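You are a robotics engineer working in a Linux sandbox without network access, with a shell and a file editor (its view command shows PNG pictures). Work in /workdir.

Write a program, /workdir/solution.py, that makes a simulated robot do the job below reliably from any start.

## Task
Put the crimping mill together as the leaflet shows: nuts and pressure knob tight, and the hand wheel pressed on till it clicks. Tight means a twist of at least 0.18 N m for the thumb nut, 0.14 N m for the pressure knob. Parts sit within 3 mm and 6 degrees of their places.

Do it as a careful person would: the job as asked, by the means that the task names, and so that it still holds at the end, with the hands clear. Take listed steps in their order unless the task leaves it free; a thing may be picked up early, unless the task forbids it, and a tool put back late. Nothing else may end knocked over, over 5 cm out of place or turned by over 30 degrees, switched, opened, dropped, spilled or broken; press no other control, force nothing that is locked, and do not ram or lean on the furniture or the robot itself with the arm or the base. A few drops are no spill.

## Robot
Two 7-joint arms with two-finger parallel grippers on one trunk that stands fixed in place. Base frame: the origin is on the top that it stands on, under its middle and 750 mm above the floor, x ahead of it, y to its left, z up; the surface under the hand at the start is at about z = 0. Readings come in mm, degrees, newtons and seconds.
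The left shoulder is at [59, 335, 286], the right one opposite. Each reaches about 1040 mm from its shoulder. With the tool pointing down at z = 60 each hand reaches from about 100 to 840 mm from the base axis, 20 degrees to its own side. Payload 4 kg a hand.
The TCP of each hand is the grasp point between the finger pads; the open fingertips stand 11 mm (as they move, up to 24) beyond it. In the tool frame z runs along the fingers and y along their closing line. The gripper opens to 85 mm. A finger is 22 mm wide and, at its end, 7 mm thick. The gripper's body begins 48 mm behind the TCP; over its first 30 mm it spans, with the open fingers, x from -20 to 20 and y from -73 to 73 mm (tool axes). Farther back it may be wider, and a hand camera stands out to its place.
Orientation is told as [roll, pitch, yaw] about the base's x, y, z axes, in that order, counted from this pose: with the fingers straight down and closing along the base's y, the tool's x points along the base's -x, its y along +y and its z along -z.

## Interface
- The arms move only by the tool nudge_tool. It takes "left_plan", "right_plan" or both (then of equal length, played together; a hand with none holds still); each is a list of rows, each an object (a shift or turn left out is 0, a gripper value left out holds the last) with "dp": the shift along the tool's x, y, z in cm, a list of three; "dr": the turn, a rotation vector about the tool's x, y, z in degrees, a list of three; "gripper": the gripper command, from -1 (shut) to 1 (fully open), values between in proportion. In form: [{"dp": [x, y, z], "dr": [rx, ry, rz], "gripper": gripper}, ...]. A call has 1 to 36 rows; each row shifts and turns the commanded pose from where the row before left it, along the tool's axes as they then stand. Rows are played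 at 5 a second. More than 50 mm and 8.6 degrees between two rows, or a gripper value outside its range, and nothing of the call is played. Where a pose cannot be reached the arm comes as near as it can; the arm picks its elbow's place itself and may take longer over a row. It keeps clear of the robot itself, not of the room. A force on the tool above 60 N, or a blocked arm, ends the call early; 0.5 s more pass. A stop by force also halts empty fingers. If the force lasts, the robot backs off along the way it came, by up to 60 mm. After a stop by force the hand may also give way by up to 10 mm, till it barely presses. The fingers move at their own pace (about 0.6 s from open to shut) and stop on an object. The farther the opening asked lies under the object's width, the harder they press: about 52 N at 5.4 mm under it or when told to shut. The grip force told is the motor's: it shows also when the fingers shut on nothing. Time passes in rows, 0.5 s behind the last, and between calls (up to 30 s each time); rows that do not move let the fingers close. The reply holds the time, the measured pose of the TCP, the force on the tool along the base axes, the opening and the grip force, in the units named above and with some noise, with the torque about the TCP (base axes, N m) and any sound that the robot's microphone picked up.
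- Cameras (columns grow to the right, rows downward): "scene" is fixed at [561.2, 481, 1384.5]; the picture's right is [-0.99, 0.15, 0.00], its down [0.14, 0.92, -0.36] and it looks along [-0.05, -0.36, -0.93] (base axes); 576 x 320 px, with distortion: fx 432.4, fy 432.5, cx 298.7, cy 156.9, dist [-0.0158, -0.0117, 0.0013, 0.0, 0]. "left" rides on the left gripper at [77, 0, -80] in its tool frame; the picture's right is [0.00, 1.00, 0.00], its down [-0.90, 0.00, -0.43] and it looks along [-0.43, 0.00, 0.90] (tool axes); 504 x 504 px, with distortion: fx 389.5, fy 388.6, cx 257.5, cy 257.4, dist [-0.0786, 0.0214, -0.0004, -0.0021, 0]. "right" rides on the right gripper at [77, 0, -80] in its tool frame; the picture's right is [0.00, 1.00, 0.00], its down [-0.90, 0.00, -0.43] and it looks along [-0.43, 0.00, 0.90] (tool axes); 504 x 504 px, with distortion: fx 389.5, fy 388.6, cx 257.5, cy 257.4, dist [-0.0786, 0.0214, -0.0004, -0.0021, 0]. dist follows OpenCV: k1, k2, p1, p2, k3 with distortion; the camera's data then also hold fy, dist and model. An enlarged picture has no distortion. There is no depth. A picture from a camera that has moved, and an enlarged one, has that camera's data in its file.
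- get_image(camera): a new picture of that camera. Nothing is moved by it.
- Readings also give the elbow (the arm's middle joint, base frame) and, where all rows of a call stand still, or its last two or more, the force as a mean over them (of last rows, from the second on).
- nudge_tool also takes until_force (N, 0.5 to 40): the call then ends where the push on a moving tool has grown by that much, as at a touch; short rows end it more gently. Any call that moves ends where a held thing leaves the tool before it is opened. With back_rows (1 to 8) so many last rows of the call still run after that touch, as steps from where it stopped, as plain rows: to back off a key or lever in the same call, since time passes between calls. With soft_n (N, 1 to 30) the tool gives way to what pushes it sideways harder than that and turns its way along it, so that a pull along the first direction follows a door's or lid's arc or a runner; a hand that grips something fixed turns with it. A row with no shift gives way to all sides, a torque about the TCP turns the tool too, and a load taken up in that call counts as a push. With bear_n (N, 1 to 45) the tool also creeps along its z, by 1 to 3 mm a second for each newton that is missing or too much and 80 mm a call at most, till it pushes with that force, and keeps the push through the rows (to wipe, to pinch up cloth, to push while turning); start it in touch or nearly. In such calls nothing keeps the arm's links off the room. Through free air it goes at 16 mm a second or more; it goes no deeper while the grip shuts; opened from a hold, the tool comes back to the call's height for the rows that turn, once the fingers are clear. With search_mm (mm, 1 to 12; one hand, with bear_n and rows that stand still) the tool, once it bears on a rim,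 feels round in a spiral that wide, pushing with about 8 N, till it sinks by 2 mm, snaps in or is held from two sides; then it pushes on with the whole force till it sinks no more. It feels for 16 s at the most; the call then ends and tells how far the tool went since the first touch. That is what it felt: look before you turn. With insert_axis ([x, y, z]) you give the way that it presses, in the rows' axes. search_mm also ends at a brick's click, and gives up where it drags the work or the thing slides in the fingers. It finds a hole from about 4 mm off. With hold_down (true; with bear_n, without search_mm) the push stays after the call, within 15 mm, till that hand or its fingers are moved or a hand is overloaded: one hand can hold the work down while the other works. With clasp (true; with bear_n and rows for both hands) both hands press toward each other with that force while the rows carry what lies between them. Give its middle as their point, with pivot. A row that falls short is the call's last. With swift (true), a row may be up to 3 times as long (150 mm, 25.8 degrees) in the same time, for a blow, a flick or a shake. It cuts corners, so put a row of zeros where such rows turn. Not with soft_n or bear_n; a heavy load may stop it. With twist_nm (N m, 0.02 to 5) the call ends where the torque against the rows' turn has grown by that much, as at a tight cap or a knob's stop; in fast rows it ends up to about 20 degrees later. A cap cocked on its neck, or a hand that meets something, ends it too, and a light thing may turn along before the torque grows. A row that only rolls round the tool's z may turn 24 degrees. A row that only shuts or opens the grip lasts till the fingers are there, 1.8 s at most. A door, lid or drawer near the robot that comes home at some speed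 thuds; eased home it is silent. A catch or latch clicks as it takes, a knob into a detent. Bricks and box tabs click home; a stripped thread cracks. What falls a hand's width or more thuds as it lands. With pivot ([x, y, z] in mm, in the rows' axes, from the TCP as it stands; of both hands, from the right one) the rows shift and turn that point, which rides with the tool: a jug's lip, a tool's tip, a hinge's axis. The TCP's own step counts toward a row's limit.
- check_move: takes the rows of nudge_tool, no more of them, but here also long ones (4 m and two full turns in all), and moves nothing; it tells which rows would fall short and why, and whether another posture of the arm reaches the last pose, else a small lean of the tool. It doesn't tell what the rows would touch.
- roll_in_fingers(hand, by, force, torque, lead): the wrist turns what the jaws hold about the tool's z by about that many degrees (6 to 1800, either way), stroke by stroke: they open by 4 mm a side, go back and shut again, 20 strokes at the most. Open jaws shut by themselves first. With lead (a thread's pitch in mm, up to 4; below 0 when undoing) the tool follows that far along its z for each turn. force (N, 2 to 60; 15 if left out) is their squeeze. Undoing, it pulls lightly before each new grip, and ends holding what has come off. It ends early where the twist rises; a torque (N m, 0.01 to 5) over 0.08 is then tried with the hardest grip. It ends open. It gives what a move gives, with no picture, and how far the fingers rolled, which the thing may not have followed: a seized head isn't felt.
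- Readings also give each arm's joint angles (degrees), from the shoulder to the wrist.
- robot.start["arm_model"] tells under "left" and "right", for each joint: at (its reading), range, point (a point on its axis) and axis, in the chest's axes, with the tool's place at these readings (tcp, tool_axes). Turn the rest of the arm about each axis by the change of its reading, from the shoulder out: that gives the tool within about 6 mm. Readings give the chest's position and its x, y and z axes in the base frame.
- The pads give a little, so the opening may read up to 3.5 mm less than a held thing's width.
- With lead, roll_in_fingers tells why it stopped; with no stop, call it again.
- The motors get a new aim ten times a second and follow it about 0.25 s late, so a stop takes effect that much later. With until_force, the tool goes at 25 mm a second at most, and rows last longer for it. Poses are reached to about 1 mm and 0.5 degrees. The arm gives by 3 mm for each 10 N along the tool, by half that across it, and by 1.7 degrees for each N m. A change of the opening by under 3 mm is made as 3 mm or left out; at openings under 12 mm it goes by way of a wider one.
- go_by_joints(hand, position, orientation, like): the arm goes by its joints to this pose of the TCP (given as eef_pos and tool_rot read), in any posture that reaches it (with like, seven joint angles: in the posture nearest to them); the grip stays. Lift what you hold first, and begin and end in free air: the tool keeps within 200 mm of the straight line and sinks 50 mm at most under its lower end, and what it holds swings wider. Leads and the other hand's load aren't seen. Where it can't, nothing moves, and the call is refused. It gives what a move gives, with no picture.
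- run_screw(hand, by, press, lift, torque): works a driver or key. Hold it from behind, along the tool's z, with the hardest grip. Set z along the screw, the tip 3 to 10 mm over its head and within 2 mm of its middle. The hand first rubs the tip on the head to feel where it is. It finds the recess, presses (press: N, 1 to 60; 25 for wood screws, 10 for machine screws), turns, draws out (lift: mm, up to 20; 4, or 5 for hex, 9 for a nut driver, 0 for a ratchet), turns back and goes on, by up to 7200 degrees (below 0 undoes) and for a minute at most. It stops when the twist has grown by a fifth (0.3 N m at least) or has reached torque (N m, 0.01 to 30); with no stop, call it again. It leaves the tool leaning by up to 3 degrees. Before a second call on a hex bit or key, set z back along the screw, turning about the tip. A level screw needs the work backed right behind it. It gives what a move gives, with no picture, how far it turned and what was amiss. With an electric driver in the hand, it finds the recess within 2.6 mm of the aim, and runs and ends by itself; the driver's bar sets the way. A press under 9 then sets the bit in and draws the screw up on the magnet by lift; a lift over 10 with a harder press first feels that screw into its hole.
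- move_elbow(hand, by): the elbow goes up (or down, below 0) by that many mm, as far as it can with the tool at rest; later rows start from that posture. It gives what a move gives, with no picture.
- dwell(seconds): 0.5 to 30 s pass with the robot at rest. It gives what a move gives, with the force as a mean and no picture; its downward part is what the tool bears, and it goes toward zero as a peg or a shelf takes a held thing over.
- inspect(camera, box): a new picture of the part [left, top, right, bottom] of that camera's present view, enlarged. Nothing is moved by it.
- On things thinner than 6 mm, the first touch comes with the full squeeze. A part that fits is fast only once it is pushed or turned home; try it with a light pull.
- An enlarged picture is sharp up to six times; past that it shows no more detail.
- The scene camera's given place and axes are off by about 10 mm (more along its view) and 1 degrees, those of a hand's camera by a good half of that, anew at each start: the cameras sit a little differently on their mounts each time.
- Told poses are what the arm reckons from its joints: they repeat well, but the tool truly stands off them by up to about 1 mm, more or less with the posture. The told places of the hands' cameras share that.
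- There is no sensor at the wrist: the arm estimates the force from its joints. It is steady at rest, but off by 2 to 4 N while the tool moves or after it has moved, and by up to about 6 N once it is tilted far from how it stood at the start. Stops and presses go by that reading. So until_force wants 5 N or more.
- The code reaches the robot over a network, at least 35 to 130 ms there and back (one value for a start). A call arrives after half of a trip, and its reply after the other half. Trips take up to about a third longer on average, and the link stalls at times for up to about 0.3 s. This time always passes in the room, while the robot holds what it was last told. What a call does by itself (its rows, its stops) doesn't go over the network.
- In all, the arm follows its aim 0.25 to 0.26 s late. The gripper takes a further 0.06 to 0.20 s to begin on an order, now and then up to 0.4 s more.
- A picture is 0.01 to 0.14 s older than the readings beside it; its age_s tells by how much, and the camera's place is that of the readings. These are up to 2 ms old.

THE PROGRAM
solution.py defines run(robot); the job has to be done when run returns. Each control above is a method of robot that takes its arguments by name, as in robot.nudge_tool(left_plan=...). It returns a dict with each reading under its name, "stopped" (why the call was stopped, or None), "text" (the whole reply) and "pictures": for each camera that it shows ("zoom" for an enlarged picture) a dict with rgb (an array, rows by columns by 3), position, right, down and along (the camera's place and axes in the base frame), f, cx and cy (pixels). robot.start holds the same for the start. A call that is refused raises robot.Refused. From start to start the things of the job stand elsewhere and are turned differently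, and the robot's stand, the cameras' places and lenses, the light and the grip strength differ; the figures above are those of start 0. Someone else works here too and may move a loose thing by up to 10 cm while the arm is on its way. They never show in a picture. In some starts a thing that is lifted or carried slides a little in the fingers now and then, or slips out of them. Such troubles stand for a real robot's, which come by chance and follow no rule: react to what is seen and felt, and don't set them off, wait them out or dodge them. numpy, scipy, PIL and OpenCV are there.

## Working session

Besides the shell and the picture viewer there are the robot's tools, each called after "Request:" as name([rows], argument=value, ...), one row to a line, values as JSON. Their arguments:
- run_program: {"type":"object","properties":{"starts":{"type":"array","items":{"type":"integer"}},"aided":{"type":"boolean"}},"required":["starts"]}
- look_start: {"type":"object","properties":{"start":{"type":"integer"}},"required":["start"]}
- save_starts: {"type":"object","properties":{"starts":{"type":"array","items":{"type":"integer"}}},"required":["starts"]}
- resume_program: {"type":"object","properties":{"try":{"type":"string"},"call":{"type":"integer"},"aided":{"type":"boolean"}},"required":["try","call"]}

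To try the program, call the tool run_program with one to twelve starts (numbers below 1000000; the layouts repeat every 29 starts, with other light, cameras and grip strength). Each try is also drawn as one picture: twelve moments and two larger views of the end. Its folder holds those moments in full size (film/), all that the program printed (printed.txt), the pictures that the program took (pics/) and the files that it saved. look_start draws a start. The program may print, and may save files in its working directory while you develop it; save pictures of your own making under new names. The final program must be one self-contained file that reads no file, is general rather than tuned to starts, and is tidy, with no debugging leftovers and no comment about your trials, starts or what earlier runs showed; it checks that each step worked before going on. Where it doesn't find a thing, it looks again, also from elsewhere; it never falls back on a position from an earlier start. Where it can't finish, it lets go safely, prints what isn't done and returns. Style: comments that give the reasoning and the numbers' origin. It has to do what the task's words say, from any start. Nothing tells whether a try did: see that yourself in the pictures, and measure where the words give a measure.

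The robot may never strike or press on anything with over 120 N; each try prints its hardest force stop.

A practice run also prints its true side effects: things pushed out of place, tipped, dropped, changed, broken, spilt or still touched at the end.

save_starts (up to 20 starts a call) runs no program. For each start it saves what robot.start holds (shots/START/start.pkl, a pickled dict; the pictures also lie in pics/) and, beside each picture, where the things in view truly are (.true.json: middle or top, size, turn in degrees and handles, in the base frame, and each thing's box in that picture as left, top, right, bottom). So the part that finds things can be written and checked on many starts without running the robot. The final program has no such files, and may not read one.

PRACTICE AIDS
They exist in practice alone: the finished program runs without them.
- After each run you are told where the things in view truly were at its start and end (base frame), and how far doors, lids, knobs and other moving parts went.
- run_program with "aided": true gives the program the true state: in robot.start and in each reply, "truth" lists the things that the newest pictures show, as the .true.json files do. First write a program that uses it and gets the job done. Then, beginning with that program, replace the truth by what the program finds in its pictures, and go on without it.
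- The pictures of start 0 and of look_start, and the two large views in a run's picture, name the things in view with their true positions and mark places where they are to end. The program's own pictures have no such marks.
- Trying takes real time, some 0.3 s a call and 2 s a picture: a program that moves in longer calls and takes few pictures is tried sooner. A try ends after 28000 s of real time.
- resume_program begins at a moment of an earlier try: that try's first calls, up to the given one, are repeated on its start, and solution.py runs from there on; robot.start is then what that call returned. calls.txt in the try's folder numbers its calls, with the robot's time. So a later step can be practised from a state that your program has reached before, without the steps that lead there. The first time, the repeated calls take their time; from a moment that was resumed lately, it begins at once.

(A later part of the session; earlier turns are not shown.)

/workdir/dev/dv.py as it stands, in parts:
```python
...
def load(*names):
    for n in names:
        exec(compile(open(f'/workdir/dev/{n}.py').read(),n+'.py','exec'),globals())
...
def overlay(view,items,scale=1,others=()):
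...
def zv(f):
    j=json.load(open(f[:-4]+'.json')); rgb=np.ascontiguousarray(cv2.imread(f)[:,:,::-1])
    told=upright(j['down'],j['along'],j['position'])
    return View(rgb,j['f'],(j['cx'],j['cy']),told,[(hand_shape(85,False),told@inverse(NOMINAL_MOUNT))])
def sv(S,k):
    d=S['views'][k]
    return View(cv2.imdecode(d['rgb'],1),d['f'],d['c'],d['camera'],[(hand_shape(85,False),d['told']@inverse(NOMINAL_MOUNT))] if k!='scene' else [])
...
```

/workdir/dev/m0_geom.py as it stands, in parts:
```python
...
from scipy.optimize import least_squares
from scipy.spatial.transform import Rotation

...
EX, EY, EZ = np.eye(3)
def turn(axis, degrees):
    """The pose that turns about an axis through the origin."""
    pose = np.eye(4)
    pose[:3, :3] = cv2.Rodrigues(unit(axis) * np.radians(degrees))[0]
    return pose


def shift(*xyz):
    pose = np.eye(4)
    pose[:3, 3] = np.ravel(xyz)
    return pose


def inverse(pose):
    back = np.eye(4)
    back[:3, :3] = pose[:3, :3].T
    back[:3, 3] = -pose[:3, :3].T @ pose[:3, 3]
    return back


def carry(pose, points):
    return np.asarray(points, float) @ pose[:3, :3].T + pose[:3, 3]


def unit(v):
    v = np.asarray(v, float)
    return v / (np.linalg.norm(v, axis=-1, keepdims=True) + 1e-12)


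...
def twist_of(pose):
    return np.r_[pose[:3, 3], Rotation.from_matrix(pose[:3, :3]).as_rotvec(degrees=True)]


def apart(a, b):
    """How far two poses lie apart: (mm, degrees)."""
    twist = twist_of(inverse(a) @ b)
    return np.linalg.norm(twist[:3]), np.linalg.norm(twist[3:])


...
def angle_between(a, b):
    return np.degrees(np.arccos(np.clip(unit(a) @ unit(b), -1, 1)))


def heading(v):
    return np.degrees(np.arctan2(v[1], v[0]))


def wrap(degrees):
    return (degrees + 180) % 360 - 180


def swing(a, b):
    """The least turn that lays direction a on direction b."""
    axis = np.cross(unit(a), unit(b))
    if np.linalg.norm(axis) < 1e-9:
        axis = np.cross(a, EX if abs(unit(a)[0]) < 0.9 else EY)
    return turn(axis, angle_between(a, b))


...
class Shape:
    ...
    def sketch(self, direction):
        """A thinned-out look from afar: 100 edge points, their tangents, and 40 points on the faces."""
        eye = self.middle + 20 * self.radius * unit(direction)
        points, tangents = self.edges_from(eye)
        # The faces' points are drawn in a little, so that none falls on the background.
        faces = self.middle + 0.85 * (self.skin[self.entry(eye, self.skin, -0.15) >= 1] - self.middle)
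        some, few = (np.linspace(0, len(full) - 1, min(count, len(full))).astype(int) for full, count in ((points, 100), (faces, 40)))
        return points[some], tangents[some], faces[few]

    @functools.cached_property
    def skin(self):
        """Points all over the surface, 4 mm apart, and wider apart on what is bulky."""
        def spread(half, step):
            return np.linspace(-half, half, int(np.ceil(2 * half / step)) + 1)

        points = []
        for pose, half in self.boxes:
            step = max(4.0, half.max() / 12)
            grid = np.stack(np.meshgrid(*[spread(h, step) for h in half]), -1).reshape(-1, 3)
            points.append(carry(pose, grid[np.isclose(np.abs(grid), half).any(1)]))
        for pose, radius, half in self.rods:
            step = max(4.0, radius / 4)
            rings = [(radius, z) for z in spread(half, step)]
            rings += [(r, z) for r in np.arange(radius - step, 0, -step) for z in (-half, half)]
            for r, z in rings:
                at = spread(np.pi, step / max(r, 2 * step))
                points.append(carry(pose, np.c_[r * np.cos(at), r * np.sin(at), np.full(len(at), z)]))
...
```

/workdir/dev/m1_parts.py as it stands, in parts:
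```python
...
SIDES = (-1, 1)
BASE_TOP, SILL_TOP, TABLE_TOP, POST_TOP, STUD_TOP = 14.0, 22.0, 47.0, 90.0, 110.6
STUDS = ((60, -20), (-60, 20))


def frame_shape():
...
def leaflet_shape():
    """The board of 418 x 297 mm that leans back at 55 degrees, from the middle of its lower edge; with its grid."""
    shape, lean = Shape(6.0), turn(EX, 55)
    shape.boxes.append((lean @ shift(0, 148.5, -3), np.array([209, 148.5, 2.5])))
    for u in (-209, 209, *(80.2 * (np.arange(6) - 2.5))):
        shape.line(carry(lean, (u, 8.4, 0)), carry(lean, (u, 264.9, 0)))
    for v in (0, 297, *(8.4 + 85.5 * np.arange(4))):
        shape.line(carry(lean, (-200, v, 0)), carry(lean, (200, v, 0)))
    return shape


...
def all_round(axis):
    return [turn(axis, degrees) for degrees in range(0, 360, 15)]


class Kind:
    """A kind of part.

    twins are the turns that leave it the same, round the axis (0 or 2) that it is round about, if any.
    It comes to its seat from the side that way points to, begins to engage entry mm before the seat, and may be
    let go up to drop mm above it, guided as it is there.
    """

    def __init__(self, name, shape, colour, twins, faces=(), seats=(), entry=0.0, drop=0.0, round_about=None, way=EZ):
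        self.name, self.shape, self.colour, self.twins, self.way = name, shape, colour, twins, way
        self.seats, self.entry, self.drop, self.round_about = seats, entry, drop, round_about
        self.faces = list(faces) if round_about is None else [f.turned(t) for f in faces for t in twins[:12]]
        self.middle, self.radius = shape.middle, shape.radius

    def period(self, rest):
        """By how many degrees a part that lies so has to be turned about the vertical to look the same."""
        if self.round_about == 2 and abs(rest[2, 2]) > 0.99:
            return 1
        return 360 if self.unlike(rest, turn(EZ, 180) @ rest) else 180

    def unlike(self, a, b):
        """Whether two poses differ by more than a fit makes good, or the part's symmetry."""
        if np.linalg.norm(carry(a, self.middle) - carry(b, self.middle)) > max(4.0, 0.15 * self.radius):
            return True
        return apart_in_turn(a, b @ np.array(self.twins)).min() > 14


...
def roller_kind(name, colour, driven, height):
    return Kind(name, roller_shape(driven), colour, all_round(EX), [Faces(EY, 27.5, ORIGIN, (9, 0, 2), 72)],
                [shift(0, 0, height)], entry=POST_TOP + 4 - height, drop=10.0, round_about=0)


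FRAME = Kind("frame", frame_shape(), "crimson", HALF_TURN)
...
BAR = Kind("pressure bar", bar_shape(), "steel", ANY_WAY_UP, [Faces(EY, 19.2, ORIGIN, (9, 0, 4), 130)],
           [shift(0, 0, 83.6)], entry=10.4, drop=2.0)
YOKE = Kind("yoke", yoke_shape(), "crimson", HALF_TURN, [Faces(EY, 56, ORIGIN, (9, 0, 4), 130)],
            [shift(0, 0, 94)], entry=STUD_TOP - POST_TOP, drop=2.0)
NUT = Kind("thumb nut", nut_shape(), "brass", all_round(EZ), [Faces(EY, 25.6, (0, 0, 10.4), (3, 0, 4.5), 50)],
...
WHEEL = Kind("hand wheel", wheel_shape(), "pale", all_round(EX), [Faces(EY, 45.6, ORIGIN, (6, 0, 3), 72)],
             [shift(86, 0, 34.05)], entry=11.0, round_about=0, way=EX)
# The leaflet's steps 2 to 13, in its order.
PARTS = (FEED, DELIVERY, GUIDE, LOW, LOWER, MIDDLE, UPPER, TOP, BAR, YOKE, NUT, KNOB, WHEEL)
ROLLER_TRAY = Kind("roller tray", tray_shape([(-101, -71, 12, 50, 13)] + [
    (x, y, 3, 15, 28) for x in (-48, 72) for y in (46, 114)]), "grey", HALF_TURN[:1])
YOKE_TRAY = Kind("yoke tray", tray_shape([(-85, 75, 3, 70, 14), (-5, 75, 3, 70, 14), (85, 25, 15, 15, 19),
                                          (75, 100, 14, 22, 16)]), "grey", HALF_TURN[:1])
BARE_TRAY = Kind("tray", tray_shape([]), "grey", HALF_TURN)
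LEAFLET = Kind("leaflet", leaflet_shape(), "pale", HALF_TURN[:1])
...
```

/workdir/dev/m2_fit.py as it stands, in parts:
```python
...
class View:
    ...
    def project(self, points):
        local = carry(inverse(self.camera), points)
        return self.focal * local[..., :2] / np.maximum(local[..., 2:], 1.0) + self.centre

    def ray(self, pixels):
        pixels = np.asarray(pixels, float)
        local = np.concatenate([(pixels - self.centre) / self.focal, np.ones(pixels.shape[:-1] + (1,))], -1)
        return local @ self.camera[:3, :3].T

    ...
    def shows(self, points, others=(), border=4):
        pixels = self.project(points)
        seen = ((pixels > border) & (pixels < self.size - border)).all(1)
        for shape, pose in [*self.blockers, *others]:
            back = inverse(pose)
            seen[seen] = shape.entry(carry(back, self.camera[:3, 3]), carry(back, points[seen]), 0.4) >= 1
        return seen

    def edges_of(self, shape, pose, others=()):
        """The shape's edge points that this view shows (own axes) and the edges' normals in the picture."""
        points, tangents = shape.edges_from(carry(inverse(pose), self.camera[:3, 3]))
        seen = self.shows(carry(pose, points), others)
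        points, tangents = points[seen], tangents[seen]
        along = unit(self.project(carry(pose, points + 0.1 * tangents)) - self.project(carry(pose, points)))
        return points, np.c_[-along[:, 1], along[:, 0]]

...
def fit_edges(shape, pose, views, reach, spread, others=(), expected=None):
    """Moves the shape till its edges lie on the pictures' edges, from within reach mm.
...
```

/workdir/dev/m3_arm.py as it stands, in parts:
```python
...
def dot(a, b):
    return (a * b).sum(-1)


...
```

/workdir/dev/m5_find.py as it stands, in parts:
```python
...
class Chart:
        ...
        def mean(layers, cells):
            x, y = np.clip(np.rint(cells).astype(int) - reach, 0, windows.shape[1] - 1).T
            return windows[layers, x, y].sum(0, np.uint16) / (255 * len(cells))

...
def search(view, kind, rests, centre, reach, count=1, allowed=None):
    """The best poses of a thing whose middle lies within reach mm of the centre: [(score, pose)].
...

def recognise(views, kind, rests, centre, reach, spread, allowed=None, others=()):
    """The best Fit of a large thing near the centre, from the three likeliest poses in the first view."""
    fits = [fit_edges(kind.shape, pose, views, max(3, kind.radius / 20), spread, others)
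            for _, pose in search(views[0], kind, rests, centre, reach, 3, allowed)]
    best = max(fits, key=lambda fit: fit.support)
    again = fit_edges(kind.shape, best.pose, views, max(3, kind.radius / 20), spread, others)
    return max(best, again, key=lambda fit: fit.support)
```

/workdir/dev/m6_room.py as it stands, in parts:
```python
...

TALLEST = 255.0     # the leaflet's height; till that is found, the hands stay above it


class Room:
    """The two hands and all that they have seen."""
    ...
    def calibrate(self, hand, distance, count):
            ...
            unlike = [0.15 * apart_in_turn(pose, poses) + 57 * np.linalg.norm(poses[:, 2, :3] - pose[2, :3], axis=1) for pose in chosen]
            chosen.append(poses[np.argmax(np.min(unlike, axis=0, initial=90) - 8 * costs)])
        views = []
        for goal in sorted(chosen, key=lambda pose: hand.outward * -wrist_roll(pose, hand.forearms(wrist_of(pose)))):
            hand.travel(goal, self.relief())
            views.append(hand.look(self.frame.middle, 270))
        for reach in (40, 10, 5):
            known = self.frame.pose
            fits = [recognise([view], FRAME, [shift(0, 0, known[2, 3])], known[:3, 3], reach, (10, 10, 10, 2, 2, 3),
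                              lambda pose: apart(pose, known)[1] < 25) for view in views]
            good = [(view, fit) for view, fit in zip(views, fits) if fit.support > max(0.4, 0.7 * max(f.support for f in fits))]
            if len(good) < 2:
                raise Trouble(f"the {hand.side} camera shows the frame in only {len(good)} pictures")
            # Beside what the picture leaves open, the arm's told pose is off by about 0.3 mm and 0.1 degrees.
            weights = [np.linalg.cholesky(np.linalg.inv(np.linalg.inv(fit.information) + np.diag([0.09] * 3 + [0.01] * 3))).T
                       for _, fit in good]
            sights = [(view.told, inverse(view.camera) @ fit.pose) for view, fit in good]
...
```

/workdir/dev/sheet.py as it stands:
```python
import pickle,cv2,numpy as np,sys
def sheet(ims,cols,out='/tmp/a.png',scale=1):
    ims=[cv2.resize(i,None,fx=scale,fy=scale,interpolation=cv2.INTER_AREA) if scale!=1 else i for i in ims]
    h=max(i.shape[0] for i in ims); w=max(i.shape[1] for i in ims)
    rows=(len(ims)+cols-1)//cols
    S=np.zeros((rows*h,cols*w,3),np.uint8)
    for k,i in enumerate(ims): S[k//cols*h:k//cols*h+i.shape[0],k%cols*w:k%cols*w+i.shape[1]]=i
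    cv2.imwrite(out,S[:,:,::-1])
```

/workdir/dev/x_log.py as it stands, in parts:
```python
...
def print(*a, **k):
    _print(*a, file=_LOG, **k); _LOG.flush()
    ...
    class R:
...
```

View /tmp/a.png

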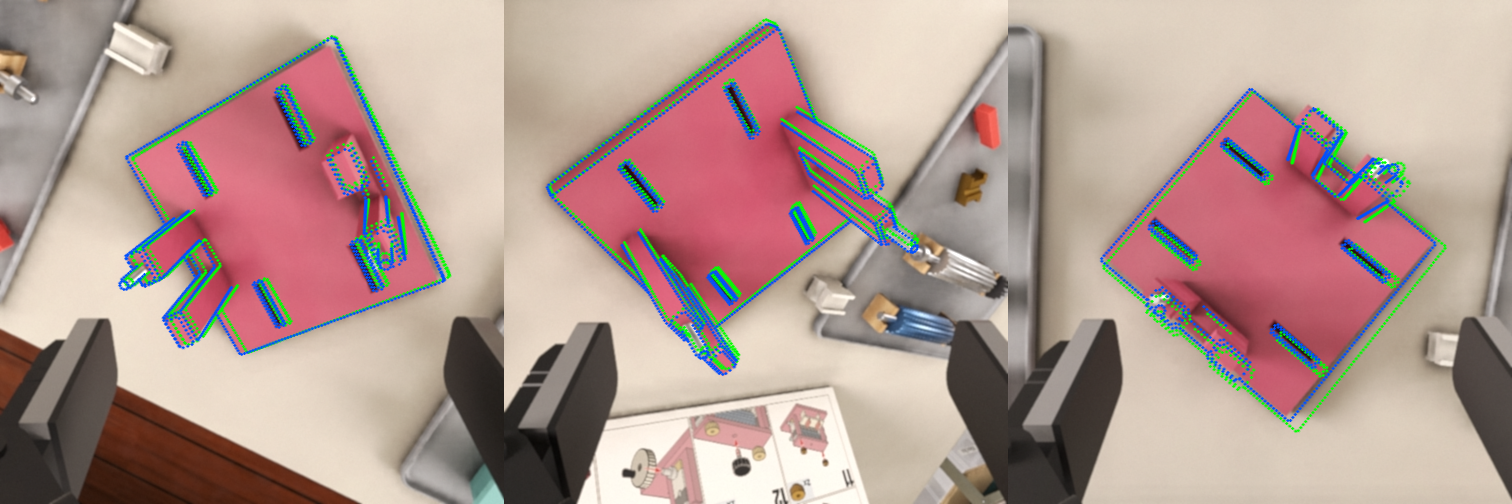

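```bash
cd /workdir/dev; python3 - <<'E'
s=open('m2_fit.py').read().rstrip()+'''


def settle(shape, pose, views, reach, spread, others=(), expected=None):
    """fit_edges, begun again from beside its result while that helps, since edges side by side pass for one another."""
    expected = pose if expected is None else expected
    best = fit_edges(shape, pose, views, reach, spread, others, expected)
    while best.support < 0.8:
        tries = [fit_edges(shape, best.pose @ shift(0.75 * reach * side * axis), views, reach, spread, others, expected)
                 for axis in np.eye(3) for side in SIDES]
        better = max(tries, key=lambda fit: fit.support)
        if better.support < best.support + 0.02:
            break
        best = better
    return best


'''
open('m2_fit.py','w').write(s)
s=open('m5_find.py').read()
a=s.index('def recognise')
s=s[:a]+'''def recognise(views, kind, rests, centre, reach, spread, allowed=None, others=()):
    """The best Fit of a large thing near the centre, from the two likeliest poses in the first view."""
    return max((settle(kind.shape, pose, views, max(3, kind.radius / 20), spread, others)
                for _, pose in search(views[0], kind, rests, centre, reach, 2, allowed)), key=lambda fit: fit.support)


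'''
open('m5_find.py','w').write(s)
s=open('m6_room.py').read()
s=s.replace("FRAME, [shift(0, 0, known[2, 3])], known","FRAME, [shift(0, 0, known[2, 3] + z * reach / 3) for z in (-1, 0, 1)], known")
open('m6_room.py','w').write(s)
E
cat > t.py <<'E'
from dv import *
F=shift(526,-159,0)@turn(EZ,139); ims=[]
for fn in sorted(glob.glob(f'../runs/026_start18/pics/*zoom.png'))[-6:]:
    w=zv(fn); t=time.time()
    h=recognise([w],FRAME,[shift(0,0,z) for z in (-13,0,13)],F[:3,3],40,(10,10,10,2,2,3),lambda p:apart(p,F)[1]<25)
    print('%.2f'%h.support,twist_of(inverse(F)@h.pose),'%.1f'%(time.time()-t))
for n in (0,1,2,10,13,15,19,21,24,26):
    S=pickle.load(open(f'../runs/026_start{n}/survey.pkl','rb'))
    v=sv(S,'leaf'); L=S['leaflet']; g=settle(LEAFLET.shape,L,[v],10,(10,10,3,.5,.5,5))
    tr=S['trays']; mid=(tr[0]+tr[1])/2
    print(n,'%.2f'%g.support,twist_of(inverse(L)@g.pose),'z %.1f'%g.pose[2,3],carry(inverse(g.pose),np.array([S['frame'][:3,3],*tr]))[:,:2].ravel().round(0))
    ims.append(overlay(v,[(LEAFLET.shape,g.pose)]))
sheet(ims[:8],4,scale=.8)
E
python3 t.py
```

```text
0.77 [  2.52  -0.34 -15.37   0.15   0.19   0.3 ] 1.0
0.75 [ -5.01  11.1  -10.17  -0.21   0.02   0.27] 1.0
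0.76 [-10.22   7.33  -9.47  -0.15  -0.17   0.15] 1.0
0.76 [-10.39  -0.29 -12.08  -0.15  -0.08   0.37] 0.4
0.81 [ -9.55  -3.66 -12.21   0.01  -0.12   0.3 ] 0.8
0.77 [ -6.81  -2.39 -14.1    0.19  -0.19   0.16] 0.9
0 0.57 [ 8.34  0.42  1.23  0.25 -0.22 -0.03] z -2.9 [  25. -148.  359. -186. -265. -190.]
1 0.36 [-0.13  0.3   0.53  0.16  0.06 -0.09] z 2.9 [ -63. -171.  217. -218. -405. -167.]
2 0.51 [ 1.13  0.72 -2.22  0.19 -0.84  0.14] z -9.0 [ -16. -216.  284. -189. -300. -185.]
10 0.36 [-8.74 -0.84 -0.04 -0.29 -0.01 -0.04] z 2.3 [  80. -155.  367. -337. -261. -181.]
13 0.33 [ 0.31 -0.01 -0.31  0.07 -0.05  0.1 ] z -1.9 [  16. -198.  282. -325. -246. -105.]
15 0.50 [-1.53 12.12  4.25  0.53  0.04 -0.87] z 4.8 [  13. -235.  431. -247. -329. -162.]
19 0.53 [-3.59  2.9   1.92  0.03  0.17  2.58] z 2.3 [   9. -195.  352. -253. -283. -197.]
21 0.51 [ 9.18  2.11 -3.52  0.8   0.21  1.03] z -10.3 [  17. -175.  407. -190. -242. -205.]
24 0.63 [ 0.33 12.38 -0.55  0.82  0.81  0.91] z 1.0 [ -45. -182.  241. -218. -364. -241.]
26 0.34 [0.17 1.75 2.87 0.06 0.19 0.2 ] z 1.9 [  93. -198.  361. -128. -252. -223.]
```

View /tmp/a.png

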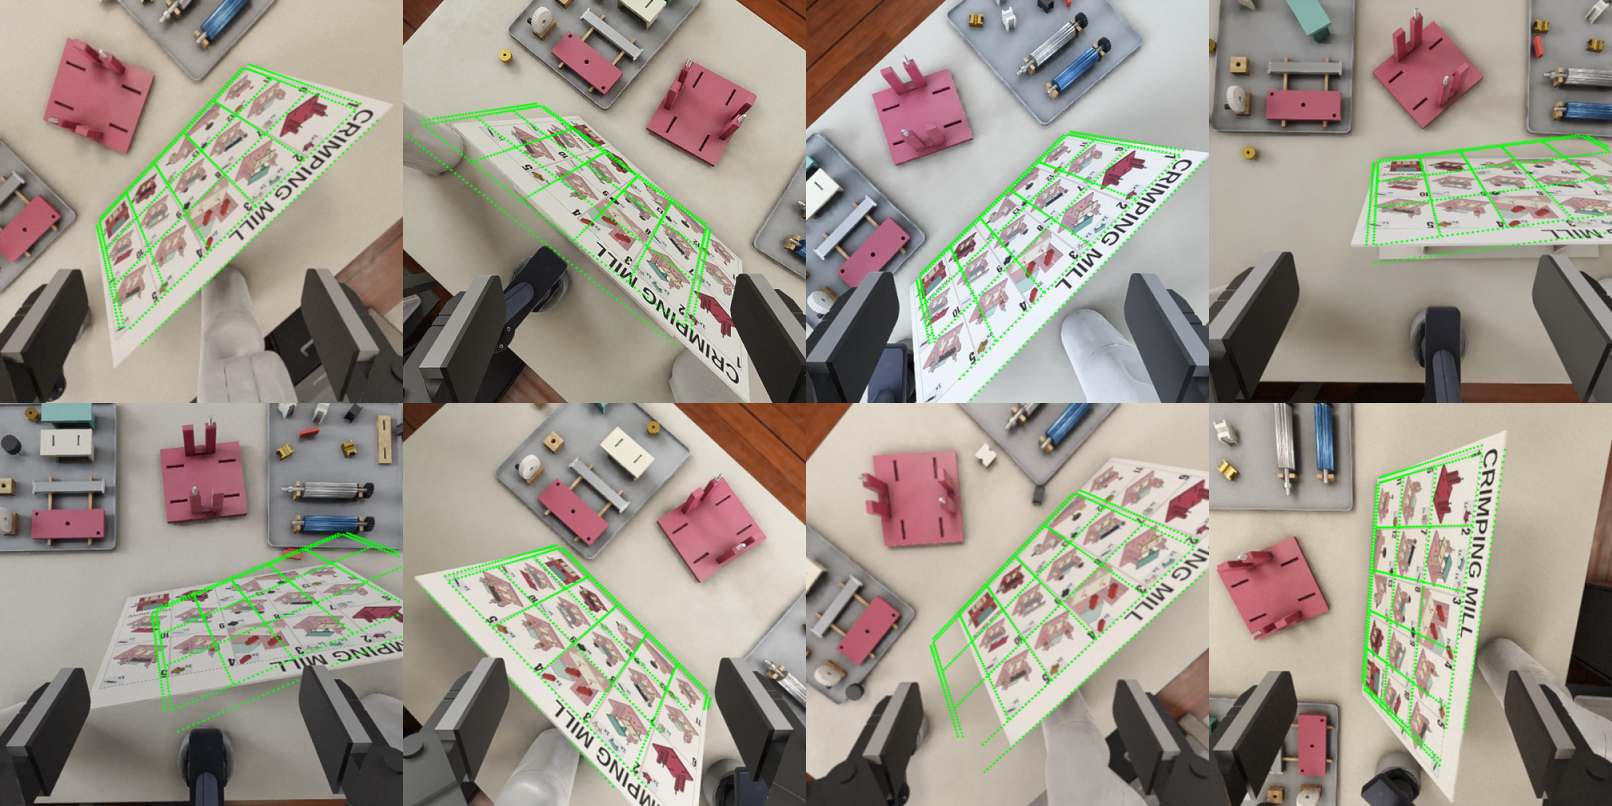

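```bash
cd /workdir/dev; python3 - <<'E'
s=open('m5_find.py').read().rstrip()+'''


def marks_in(views):
    """The places in the room of the marks that both views show."""
    found = [cv2.SIFT_create(contrastThreshold=0.02).detectAndCompute(cv2.cvtColor(view.rgb, cv2.COLOR_RGB2GRAY), None)
             for view in views]
    pairs = cv2.BFMatcher(crossCheck=True).match(found[0][1], found[1][1]) if all(len(marks) for marks, _ in found) else []
    if not pairs:
        return np.zeros((0, 3))
    a = unit(views[0].ray([found[0][0][pair.queryIdx].pt for pair in pairs]))
    b = unit(views[1].ray([found[1][0][pair.trainIdx].pt for pair in pairs]))
    base, square = views[1].camera[:3, 3] - views[0].camera[:3, 3], np.cross(a, b)
    points = views[0].camera[:3, 3] + a * (dot(np.cross(base, b), square) / (dot(square, square) + 1e-9))[:, None]
    return points[np.abs(unit(square) @ base) < 3]


def leaflet_in(views):
    """The leaflet's pose from the printed marks that lie in a plane of its lean, or None if they are too few."""
    points = marks_in(views)
    points = points[(points[:, 2] > 8) & (points[:, 2] < TALLEST)]
    most, best = 25, None
    for yaw in range(360):
        local = carry(turn(EZ, -yaw), points)
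        foot = local[:, 1] - local[:, 2] / np.tan(np.radians(LEAFLET_LEAN))
        agree = np.abs(foot - foot[:, None]) < 4
        if agree.sum(1).max(initial=0) > most:
            on = agree[agree.sum(1).argmax()]
            most, best = on.sum(), turn(EZ, yaw) @ shift(np.percentile(local[on, 0], (1, 99)).mean(), foot[on].mean(), 0)
    return best


'''
open('m5_find.py','w').write(s)
s=open('m6_room.py').read()
s=s.replace('''TALLEST = 255.0     # the leaflet's height; till that is found, the hands stay above it


''','')
open('m6_room.py','w').write(s)
s=open('m1_parts.py').read()
s=s.replace('''STUDS = ((60, -20), (-60, 20))
''','''STUDS = ((60, -20), (-60, 20))
LEAFLET_LEAN, TALLEST = 55.0, 255.0     # the leaflet is the tallest thing; till it is found, the hands stay above that
''').replace("turn(EX, 55)","turn(EX, LEAFLET_LEAN)").replace("that leans back at 55 degrees,","that leans back,")
open('m1_parts.py','w').write(s)
E
cat > t.py <<'E'
from dv import *
ims=[]
for n in (0,1,2,10,13,15,19,21,24,26):
    S=pickle.load(open(f'../runs/026_start{n}/survey.pkl','rb'))
    v=sv(S,'leaf'); w=sv(S,'frame'); m=inverse(S['views']['leaf']['told'])@v.camera; w.camera=w.camera@m
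    t=time.time(); P=marks_in([v,w]); L=leaflet_in([v,w])
    if L is None: print(n,len(P),None); continue
    g=settle(LEAFLET.shape,L,[v,w],10,(20,3,2,.5,.5,1))
    print(n,len(P),(P[:,2]>8).sum(),'%.2f'%g.support,twist_of(inverse(L)@g.pose),'%.1f'%(time.time()-t))
    ims.append(overlay(v,[(LEAFLET.shape,L),(LEAFLET.shape,g.pose)]))
sheet(ims[:8],4,scale=.7)
E
python3 t.py
```

```text
0 47 None
1 26 None
2 25 None
10 37 None
13 38 None
15 23 None
19 47 None
21 24 None
24 65 None
26 38 NoneTraceback (most recent call last):
  File "/workdir/dev/t.py", line 11, in <module>
    sheet(ims[:8],4,scale=.7)
    ~~~~~^^^^^^^^^^^^^^^^^^^^
  File "/workdir/dev/sheet.py", line 4, in sheet
    h=max(i.shape[0] for i in ims); w=max(i.shape[1] for i in ims)
ValueError: max() iterable argument is empty
```

View /tmp/a.png

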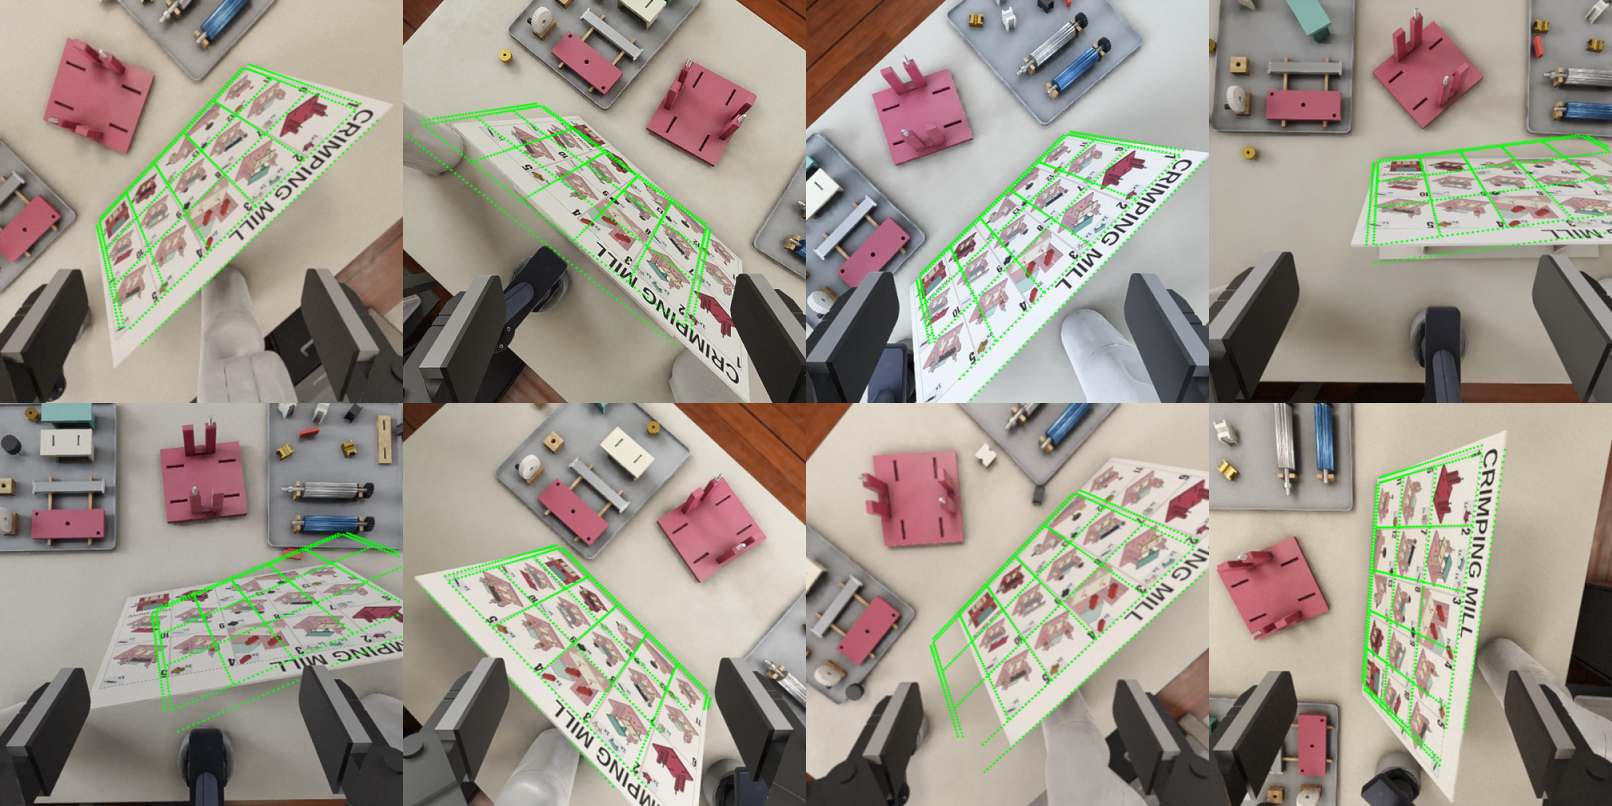

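```bash
cd /workdir/dev; python3 - <<'E'
s=open('m0_geom.py').read()
s=s.replace("from scipy.spatial.transform","from scipy.spatial import ConvexHull\nfrom scipy.spatial.transform")
s=s.replace('''    @functools.cached_property
    def middle(self):''','''    @functools.cached_property
    def corners(self):
        """For each box and rod, the points that span it."""
        cube, at = np.array(list(itertools.product((-1, 1), repeat=3))), np.radians(np.arange(0, 720, 30))
        drum = np.c_[np.cos(at), np.sin(at), np.repeat((-1, 1), 12)]
        return ([carry(pose, cube * half) for pose, half in self.boxes]
                + [carry(pose, drum * (radius, radius, half)) for pose, radius, half in self.rods])

    @functools.cached_property
    def middle(self):''')
open('m0_geom.py','w').write(s)

s=open('m1_parts.py').read()
s=s.replace('''    let go up to drop mm above it, guided as it is there.
    """

    def __init__(self, name, shape, colour, twins, faces=(), seats=(), entry=0.0, drop=0.0, round_about=None, way=EZ):
        self.name, self.shape, self.colour, self.twins, self.way = name, shape, colour, twins, way
''','''    let go up to drop mm above it, guided as it is there. stored are its poses on the trays' wooden fixtures.
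    """

    def __init__(self, name, shape, colour, twins, faces=(), seats=(), entry=0.0, drop=0.0, round_about=None, way=EZ,
                 stored=()):
        self.name, self.shape, self.colour, self.twins, self.way, self.stored = name, shape, colour, twins, way, list(stored)
''')
s=s.replace('''    def period(self, rest):''','''    def laid(self, rotation, height=0.0):
        """The pose with this rotation that has the middle over the origin and the lowest point at this height."""
        return shift(*-carry(rotation, self.middle)[:2], height - carry(rotation, self.shape.skin)[:, 2].min()) @ rotation

    @functools.cached_property
    def rests(self):
        """The ways that the part can lie on a level top, upright first: on each face of its hull that holds it."""
        planes, weight, rests = ConvexHull(self.shape.skin).equations, self.shape.skin.mean(0), []
        for plane in planes[np.argsort(planes[:, 2])]:
            down, height = plane[:3], -plane @ (*weight, 1)
            # Nothing stays on end with its weight more than 40 mm up.
            if height < 40 and (planes @ (*(weight + height * down), 1)).max() < 0.3 and all(
                    angle_between(twin[:3, :3] @ down, -rest[2, :3]) > 14 for rest in rests for twin in self.twins):
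                rests.append(self.laid(swing(down, -EZ)))
        return rests

    def period(self, rest):''')
s=s.replace("drop=10.0, round_about=0)","drop=10.0, round_about=0, stored=[shift(0, 0, 25)])")
s=s.replace("entry=10.4, drop=2.0)","entry=10.4, drop=2.0, stored=[shift(0, 0, 18)])")
s=s.replace("entry=STUD_TOP - POST_TOP, drop=2.0)","entry=STUD_TOP - POST_TOP, drop=2.0, stored=[shift(0, 0, 18)])")
s=s.replace("round_about=0, way=EX)","round_about=0, way=EX,\n             stored=[shift(0, 0, 30) @ crank for crank in all_round(EX)[::2]])")
open('m1_parts.py','w').write(s)

s=open('m2_fit.py').read()
s=s.replace('''    def edges_of(self, shape''','''    def uncovered(self, others):
        """A mask that is 0 where the hand or one of the others shows."""
        mask = np.ones(self.rgb.shape[:2], np.uint8)
        for shape, pose in [*self.blockers, *others]:
            for corners in shape.corners:
                cv2.fillConvexPoly(mask, cv2.convexHull(np.rint(self.project(carry(pose, corners))).astype(np.int32)), 0)
        return mask

    def edges_of(self, shape''')
open('m2_fit.py','w').write(s)
E
cat > t.py <<'E'
from dv import *
for k in PARTS: print(k.name,[(-r[2,:3]).round(1).tolist() for r in k.rests])
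# trays
for n in (0,1,2,10,13,15,19,21,24,26):
    S=pickle.load(open(f'../runs/026_start{n}/survey.pkl','rb')); o=[]
    for t in (0,1):
        V=[sv(S,f'tray{t}{a}') for a in 'ab']; t0=time.time()
        fs=[recognise(V,k,[np.eye(4)],S['trays'][t],100,(10,10,1,.3,.3,5)) for k in (YOKE_TRAY,ROLLER_TRAY)]
        f=fs[t]; o.append('%.2f %.2f'%(fs[t].support,fs[1-t].support)+str((f.pose[:3,3]-S['trays'][t]).round(0))+' %.0f %.1fs'%(heading(f.pose[:3,0]),time.time()-t0))
        S[f'T{t}']=f.pose
    print(n,*o,'white',V[0].white); pickle.dump(S,open(f'../runs/026_start{n}/survey.pkl','wb'))
E
python3 t.py
```

```text
feed table [[-0.0, -0.0, -1.0], [-0.0, -1.0, -0.2], [-0.0, 1.0, -0.2], [0.0, -0.0, 1.0]]
delivery table [[-0.0, -0.0, -1.0], [-0.0, -1.0, -0.2], [0.0, -0.0, 1.0]]
paper guide [[-0.0, -0.0, -1.0], [1.0, -0.0, -0.0], [-0.0, -1.0, -0.0], [0.0, -0.0, 1.0]]
low bearing [[-0.0, -0.0, -1.0], [-0.0, 1.0, -0.0], [-1.0, -0.0, -0.0], [0.0, -0.0, 1.0]]
lower roller [[-0.0, -0.0, -1.0]]
middle bearing [[-0.0, -0.0, -1.0], [-0.0, 1.0, -0.0], [-1.0, -0.0, -0.0]]
upper roller [[-0.0, -0.0, -1.0]]
top bearing [[-0.0, -0.0, -1.0], [-0.0, 1.0, -0.0], [-1.0, -0.0, -0.0], [0.0, -0.0, 1.0]]
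pressure bar [[-0.0, -0.0, -1.0], [-0.0, -1.0, -0.0]]
yoke [[-0.0, -0.0, -1.0], [-0.0, -1.0, -0.0], [0.0, -0.0, 1.0]]
thumb nut [[-0.0, -0.0, -1.0], [-0.2, 0.6, -0.7], [1.0, 0.0, -0.0], [0.0, -0.0, 1.0]]
pressure knob [[-0.0, 0.0, -1.0], [0.9, -0.0, -0.5], [1.0, 0.1, -0.0], [0.0, -0.0, 1.0]]
hand wheel [[0.0, 0.1, -1.0], [0.9, 0.1, -0.4], [-1.0, 0.0, -0.0], [0.6, -0.7, 0.3], [0.4, 0.6, 0.7]]
0 0.23 0.64[45. 51. -1.] -135 1.4s 0.67 0.54[-6.  9. -1.] 135 1.3s white [204. 195. 180.]
1 0.50 0.62[ 7. -3. -0.] -90 1.4s 0.77 0.59[14. -6. -1.] 97 1.5s white [217. 211. 195.]
2 0.72 0.50[-2. -7.  0.] 137 2.0s 0.73 0.50[  6. -18.  -1.] 131 1.7s white [202. 205. 205.]
10 0.37 0.33[-45. -24.  -0.] 90 1.8s 0.80 0.52[-39.   1.  -1.] 88 1.4s white [213. 203. 186.]
13 0.72 0.60[ 0. 16.  0.] 90 2.0s 0.77 0.54[ 7. 13. -1.] 88 1.3s white [195. 191. 183.]
15 0.19 0.22[ 43. -28.  -0.] 135 1.4s 0.72 0.56[ -7. -10.  -1.] 47 1.7s white [213. 206. 198.]
19 0.48 0.59[-12. -57.   1.] -41 2.4s 0.81 0.58[16. -4. -1.] 136 1.3s white [213. 204. 191.]
21 0.52 0.64[ 18. -14.   0.] -44 1.6s 0.71 0.53[ 14. -18.  -0.] 139 1.3s white [205. 196. 178.]
24 0.62 0.49[ 8. 11.  0.] 42 1.0s 0.68 0.42[-22.  49.  -1.] 51 1.1s white [201. 201. 196.]
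26 0.54 0.64[ 9. 10.  0.] -47 1.9s 0.73 0.48[10.  7. -1.] 141 1.3s white [251. 246. 235.]
```

```bash
cd /workdir/dev; cat > t.py <<'E'
from dv import *
ims=[]
for n in (0,1,2,10,13,15,19,21,24,26):
    S=pickle.load(open(f'../runs/026_start{n}/survey.pkl','rb')); o=[]
    for t in (0,1):
        V=[sv(S,f'tray{t}{a}') for a in 'ab']; t0=time.time()
        c=search(V[0],BARE_TRAY,[np.eye(4)],S['trays'][t],100,2)
        f=recognise(V,BARE_TRAY,[np.eye(4)],S['trays'][t],100,(10,10,1,.3,.3,5))
        o.append('%.2f %.2f | %.2f '%(c[0][0],c[1][0],f.support)+str((f.pose[:3,3]-S['trays'][t]).round(0))+' %.0f %.1fs'%(heading(f.pose[:3,0]),time.time()-t0))
        S[f'T{t}']=f.pose
        if t==0 and n in (0,10,15): ims.append(overlay(V[0],[(BARE_TRAY.shape,c[0][1]),(BARE_TRAY.shape,f.pose)]))
    print(n,*o); pickle.dump(S,open(f'../runs/026_start{n}/survey.pkl','wb'))
sheet(ims,3,scale=.5)
E
python3 t.py
```

```text
0 0.64 0.52 | 0.96 [14. -4.  0.] 133 0.4s 0.71 0.50 | 0.94 [-6.  8. -0.] 135 0.4s
1 0.62 0.57 | 0.94 [ 7. -3. -0.] 90 0.6s 0.70 0.50 | 0.93 [ 9. -7. -1.] 97 0.2s
2 0.64 0.46 | 0.73 [-2. -7.  0.] 137 0.7s 0.71 0.52 | 0.93 [  6. -19.  -1.] 131 0.7s
10 0.54 0.51 | 0.60 [-40. -22.  -1.] 90 0.5s 0.65 0.61 | 0.91 [-40.  -1.   1.] 88 0.4s
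13 0.64 0.56 | 0.86 [ 0. 16. -0.] 90 0.4s 0.68 0.50 | 0.89 [ 7. 13. -1.] 88 0.4s
15 0.52 0.50 | 0.28 [ 3. 36. -0.] 45 0.4s 0.73 0.58 | 0.98 [ -7. -10.  -1.] 47 0.4s
19 0.63 0.53 | 0.91 [-10. -58.   0.] 139 0.4s 0.74 0.61 | 0.83 [13. -8. -1.] 136 0.5s
21 0.60 0.54 | 0.93 [ 18. -14.   0.] 136 0.3s 0.72 0.49 | 0.93 [ 14. -18.  -0.] 139 0.3s
24 0.67 0.47 | 0.74 [ 5. 14. -0.] 42 0.4s 0.66 0.57 | 0.80 [-23.  48.   1.] 51 0.5s
26 0.66 0.52 | 0.93 [ 9. 10.  0.] 133 0.3s 0.68 0.58 | 0.86 [10.  7. -1.] 141 0.3s
```

View /tmp/a.png

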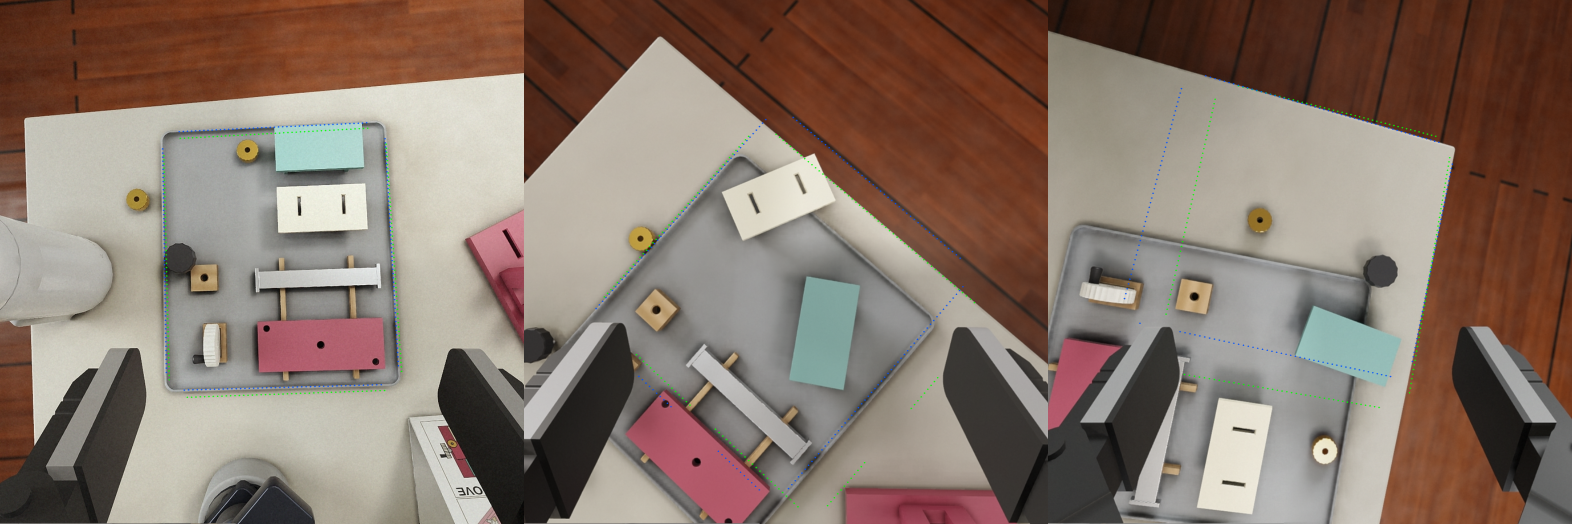

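```bash
cd /workdir/dev; cat > t.py <<'E'
from dv import *
import collections
K={k.name:k for k in PARTS}; K['mill frame']=FRAME; K['top yoke']=YOKE
C=collections.defaultdict(list)
def hsv(v,pts):
    pts=pts[v.shows(pts)]
    if not len(pts): return np.zeros((0,3))
    u=np.rint(v.project(pts)).astype(int); h=cv2.cvtColor((v.rgb[u[:,1],u[:,0]].astype(np.float32)/v.white)[None],cv2.COLOR_RGB2HSV)[0]
    return h
for n in (0,1,2,10,13,15,19,21,24,26):
    S=pickle.load(open(f'../runs/026_start{n}/survey.pkl','rb'))
    for tag in ('tray0a','tray0b','tray1a','tray1b'):
        v=sv(S,tag)
        for t in S['truth'].values():
            if t['name'] not in K or t['name']=='mill frame' or (t['tilt'] not in (0,90)): continue
            k=K[t['name']]; R=turn(EZ,t['yaw']+(-90 if k.round_about==0 else 0))
            if t['tilt']==90 and k.round_about!=0: continue
            P=shift(np.array(t['centre'])-R[:3,:3]@k.middle)@R
            f=k.shape.sketch(tuple(np.rint(unit(carry(inverse(P),v.camera[:3,3])-k.middle)*8)))[2]
            C[k.name].append(hsv(v,carry(P,k.middle+(f-k.middle)*.8)))
        if tag[4]=='1':
            g=np.random.uniform((-120,-140,5),(120,140,5),(200,3)); C['tray'].append(hsv(v,carry(S['T1'],g)))
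            g=np.random.uniform((-120,-140,5),(120,140,5),(200,3)); C['tray scene'].append(hsv(sv(S,'scene'),carry(S['T1'],g)))
for k,l in C.items():
    a=np.vstack(l); m=np.degrees(np.angle(np.exp(1j*np.radians(a[:,0])).mean())); a[:,0]=m+wrap(a[:,0]-m)
    print('%-15s'%k,len(a),*[np.percentile(a[:,i],(10,25,50,75,90)).round(2 if i else 0) for i in range(3)])
E
python3 t.py
```

```text
low bearing     1600 [36. 39. 44. 47. 51.] [0.37 0.52 0.6  0.69 0.77] [0.47 0.66 0.86 1.01 1.12]
middle bearing  1362 [-187. -148. -140. -130.   16.] [0.01 0.02 0.03 0.05 0.07] [0.65 0.79 0.97 1.13 1.17]
top bearing     1346 [-131. -112.  -90.  -62.  -36.] [0.03 0.04 0.05 0.07 0.11] [0.16 0.28 0.39 0.46 0.5 ]
lower roller    800 [-140. -136. -129.  -98.    8.] [0.02 0.03 0.05 0.06 0.08] [0.52 0.66 0.8  0.96 1.08]
upper roller    800 [-149. -147. -146. -145. -128.] [0.13 0.42 0.54 0.59 0.64] [0.43 0.57 0.72 0.87 1.03]
pressure bar    721 [-143. -141. -137. -130. -122.] [0.04 0.04 0.06 0.08 0.1 ] [0.76 0.81 0.93 1.08 1.2 ]
feed table      650 [ 56.  77. 100. 134. 173.] [0.01 0.01 0.02 0.02 0.03] [0.98 1.06 1.1  1.12 1.14]
delivery table  719 [-176. -174. -173. -172. -171.] [0.21 0.23 0.24 0.26 0.27] [0.89 0.95 0.98 1.01 1.04]
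paper guide     880 [-1.  1.  2.  3.  4.] [0.39 0.44 0.5  0.54 0.6 ] [0.67 0.77 0.95 1.01 1.04]
thumb nut       825 [35. 41. 45. 46. 48.] [0.51 0.6  0.63 0.68 0.77] [0.19 0.64 0.86 0.92 1.07]
yoke            686 [-20. -18. -17. -16. -15.] [0.42 0.45 0.47 0.49 0.5 ] [0.78 0.83 0.86 0.9  0.91]
tray            3994 [-143. -138. -133. -123.    2.] [0.04 0.05 0.07 0.09 0.25] [0.52 0.69 0.81 0.88 0.94]
tray scene      4000 [-143. -138. -131. -113.   24.] [0.03 0.05 0.07 0.08 0.22] [0.61 0.71 0.8  0.87 0.92]
```

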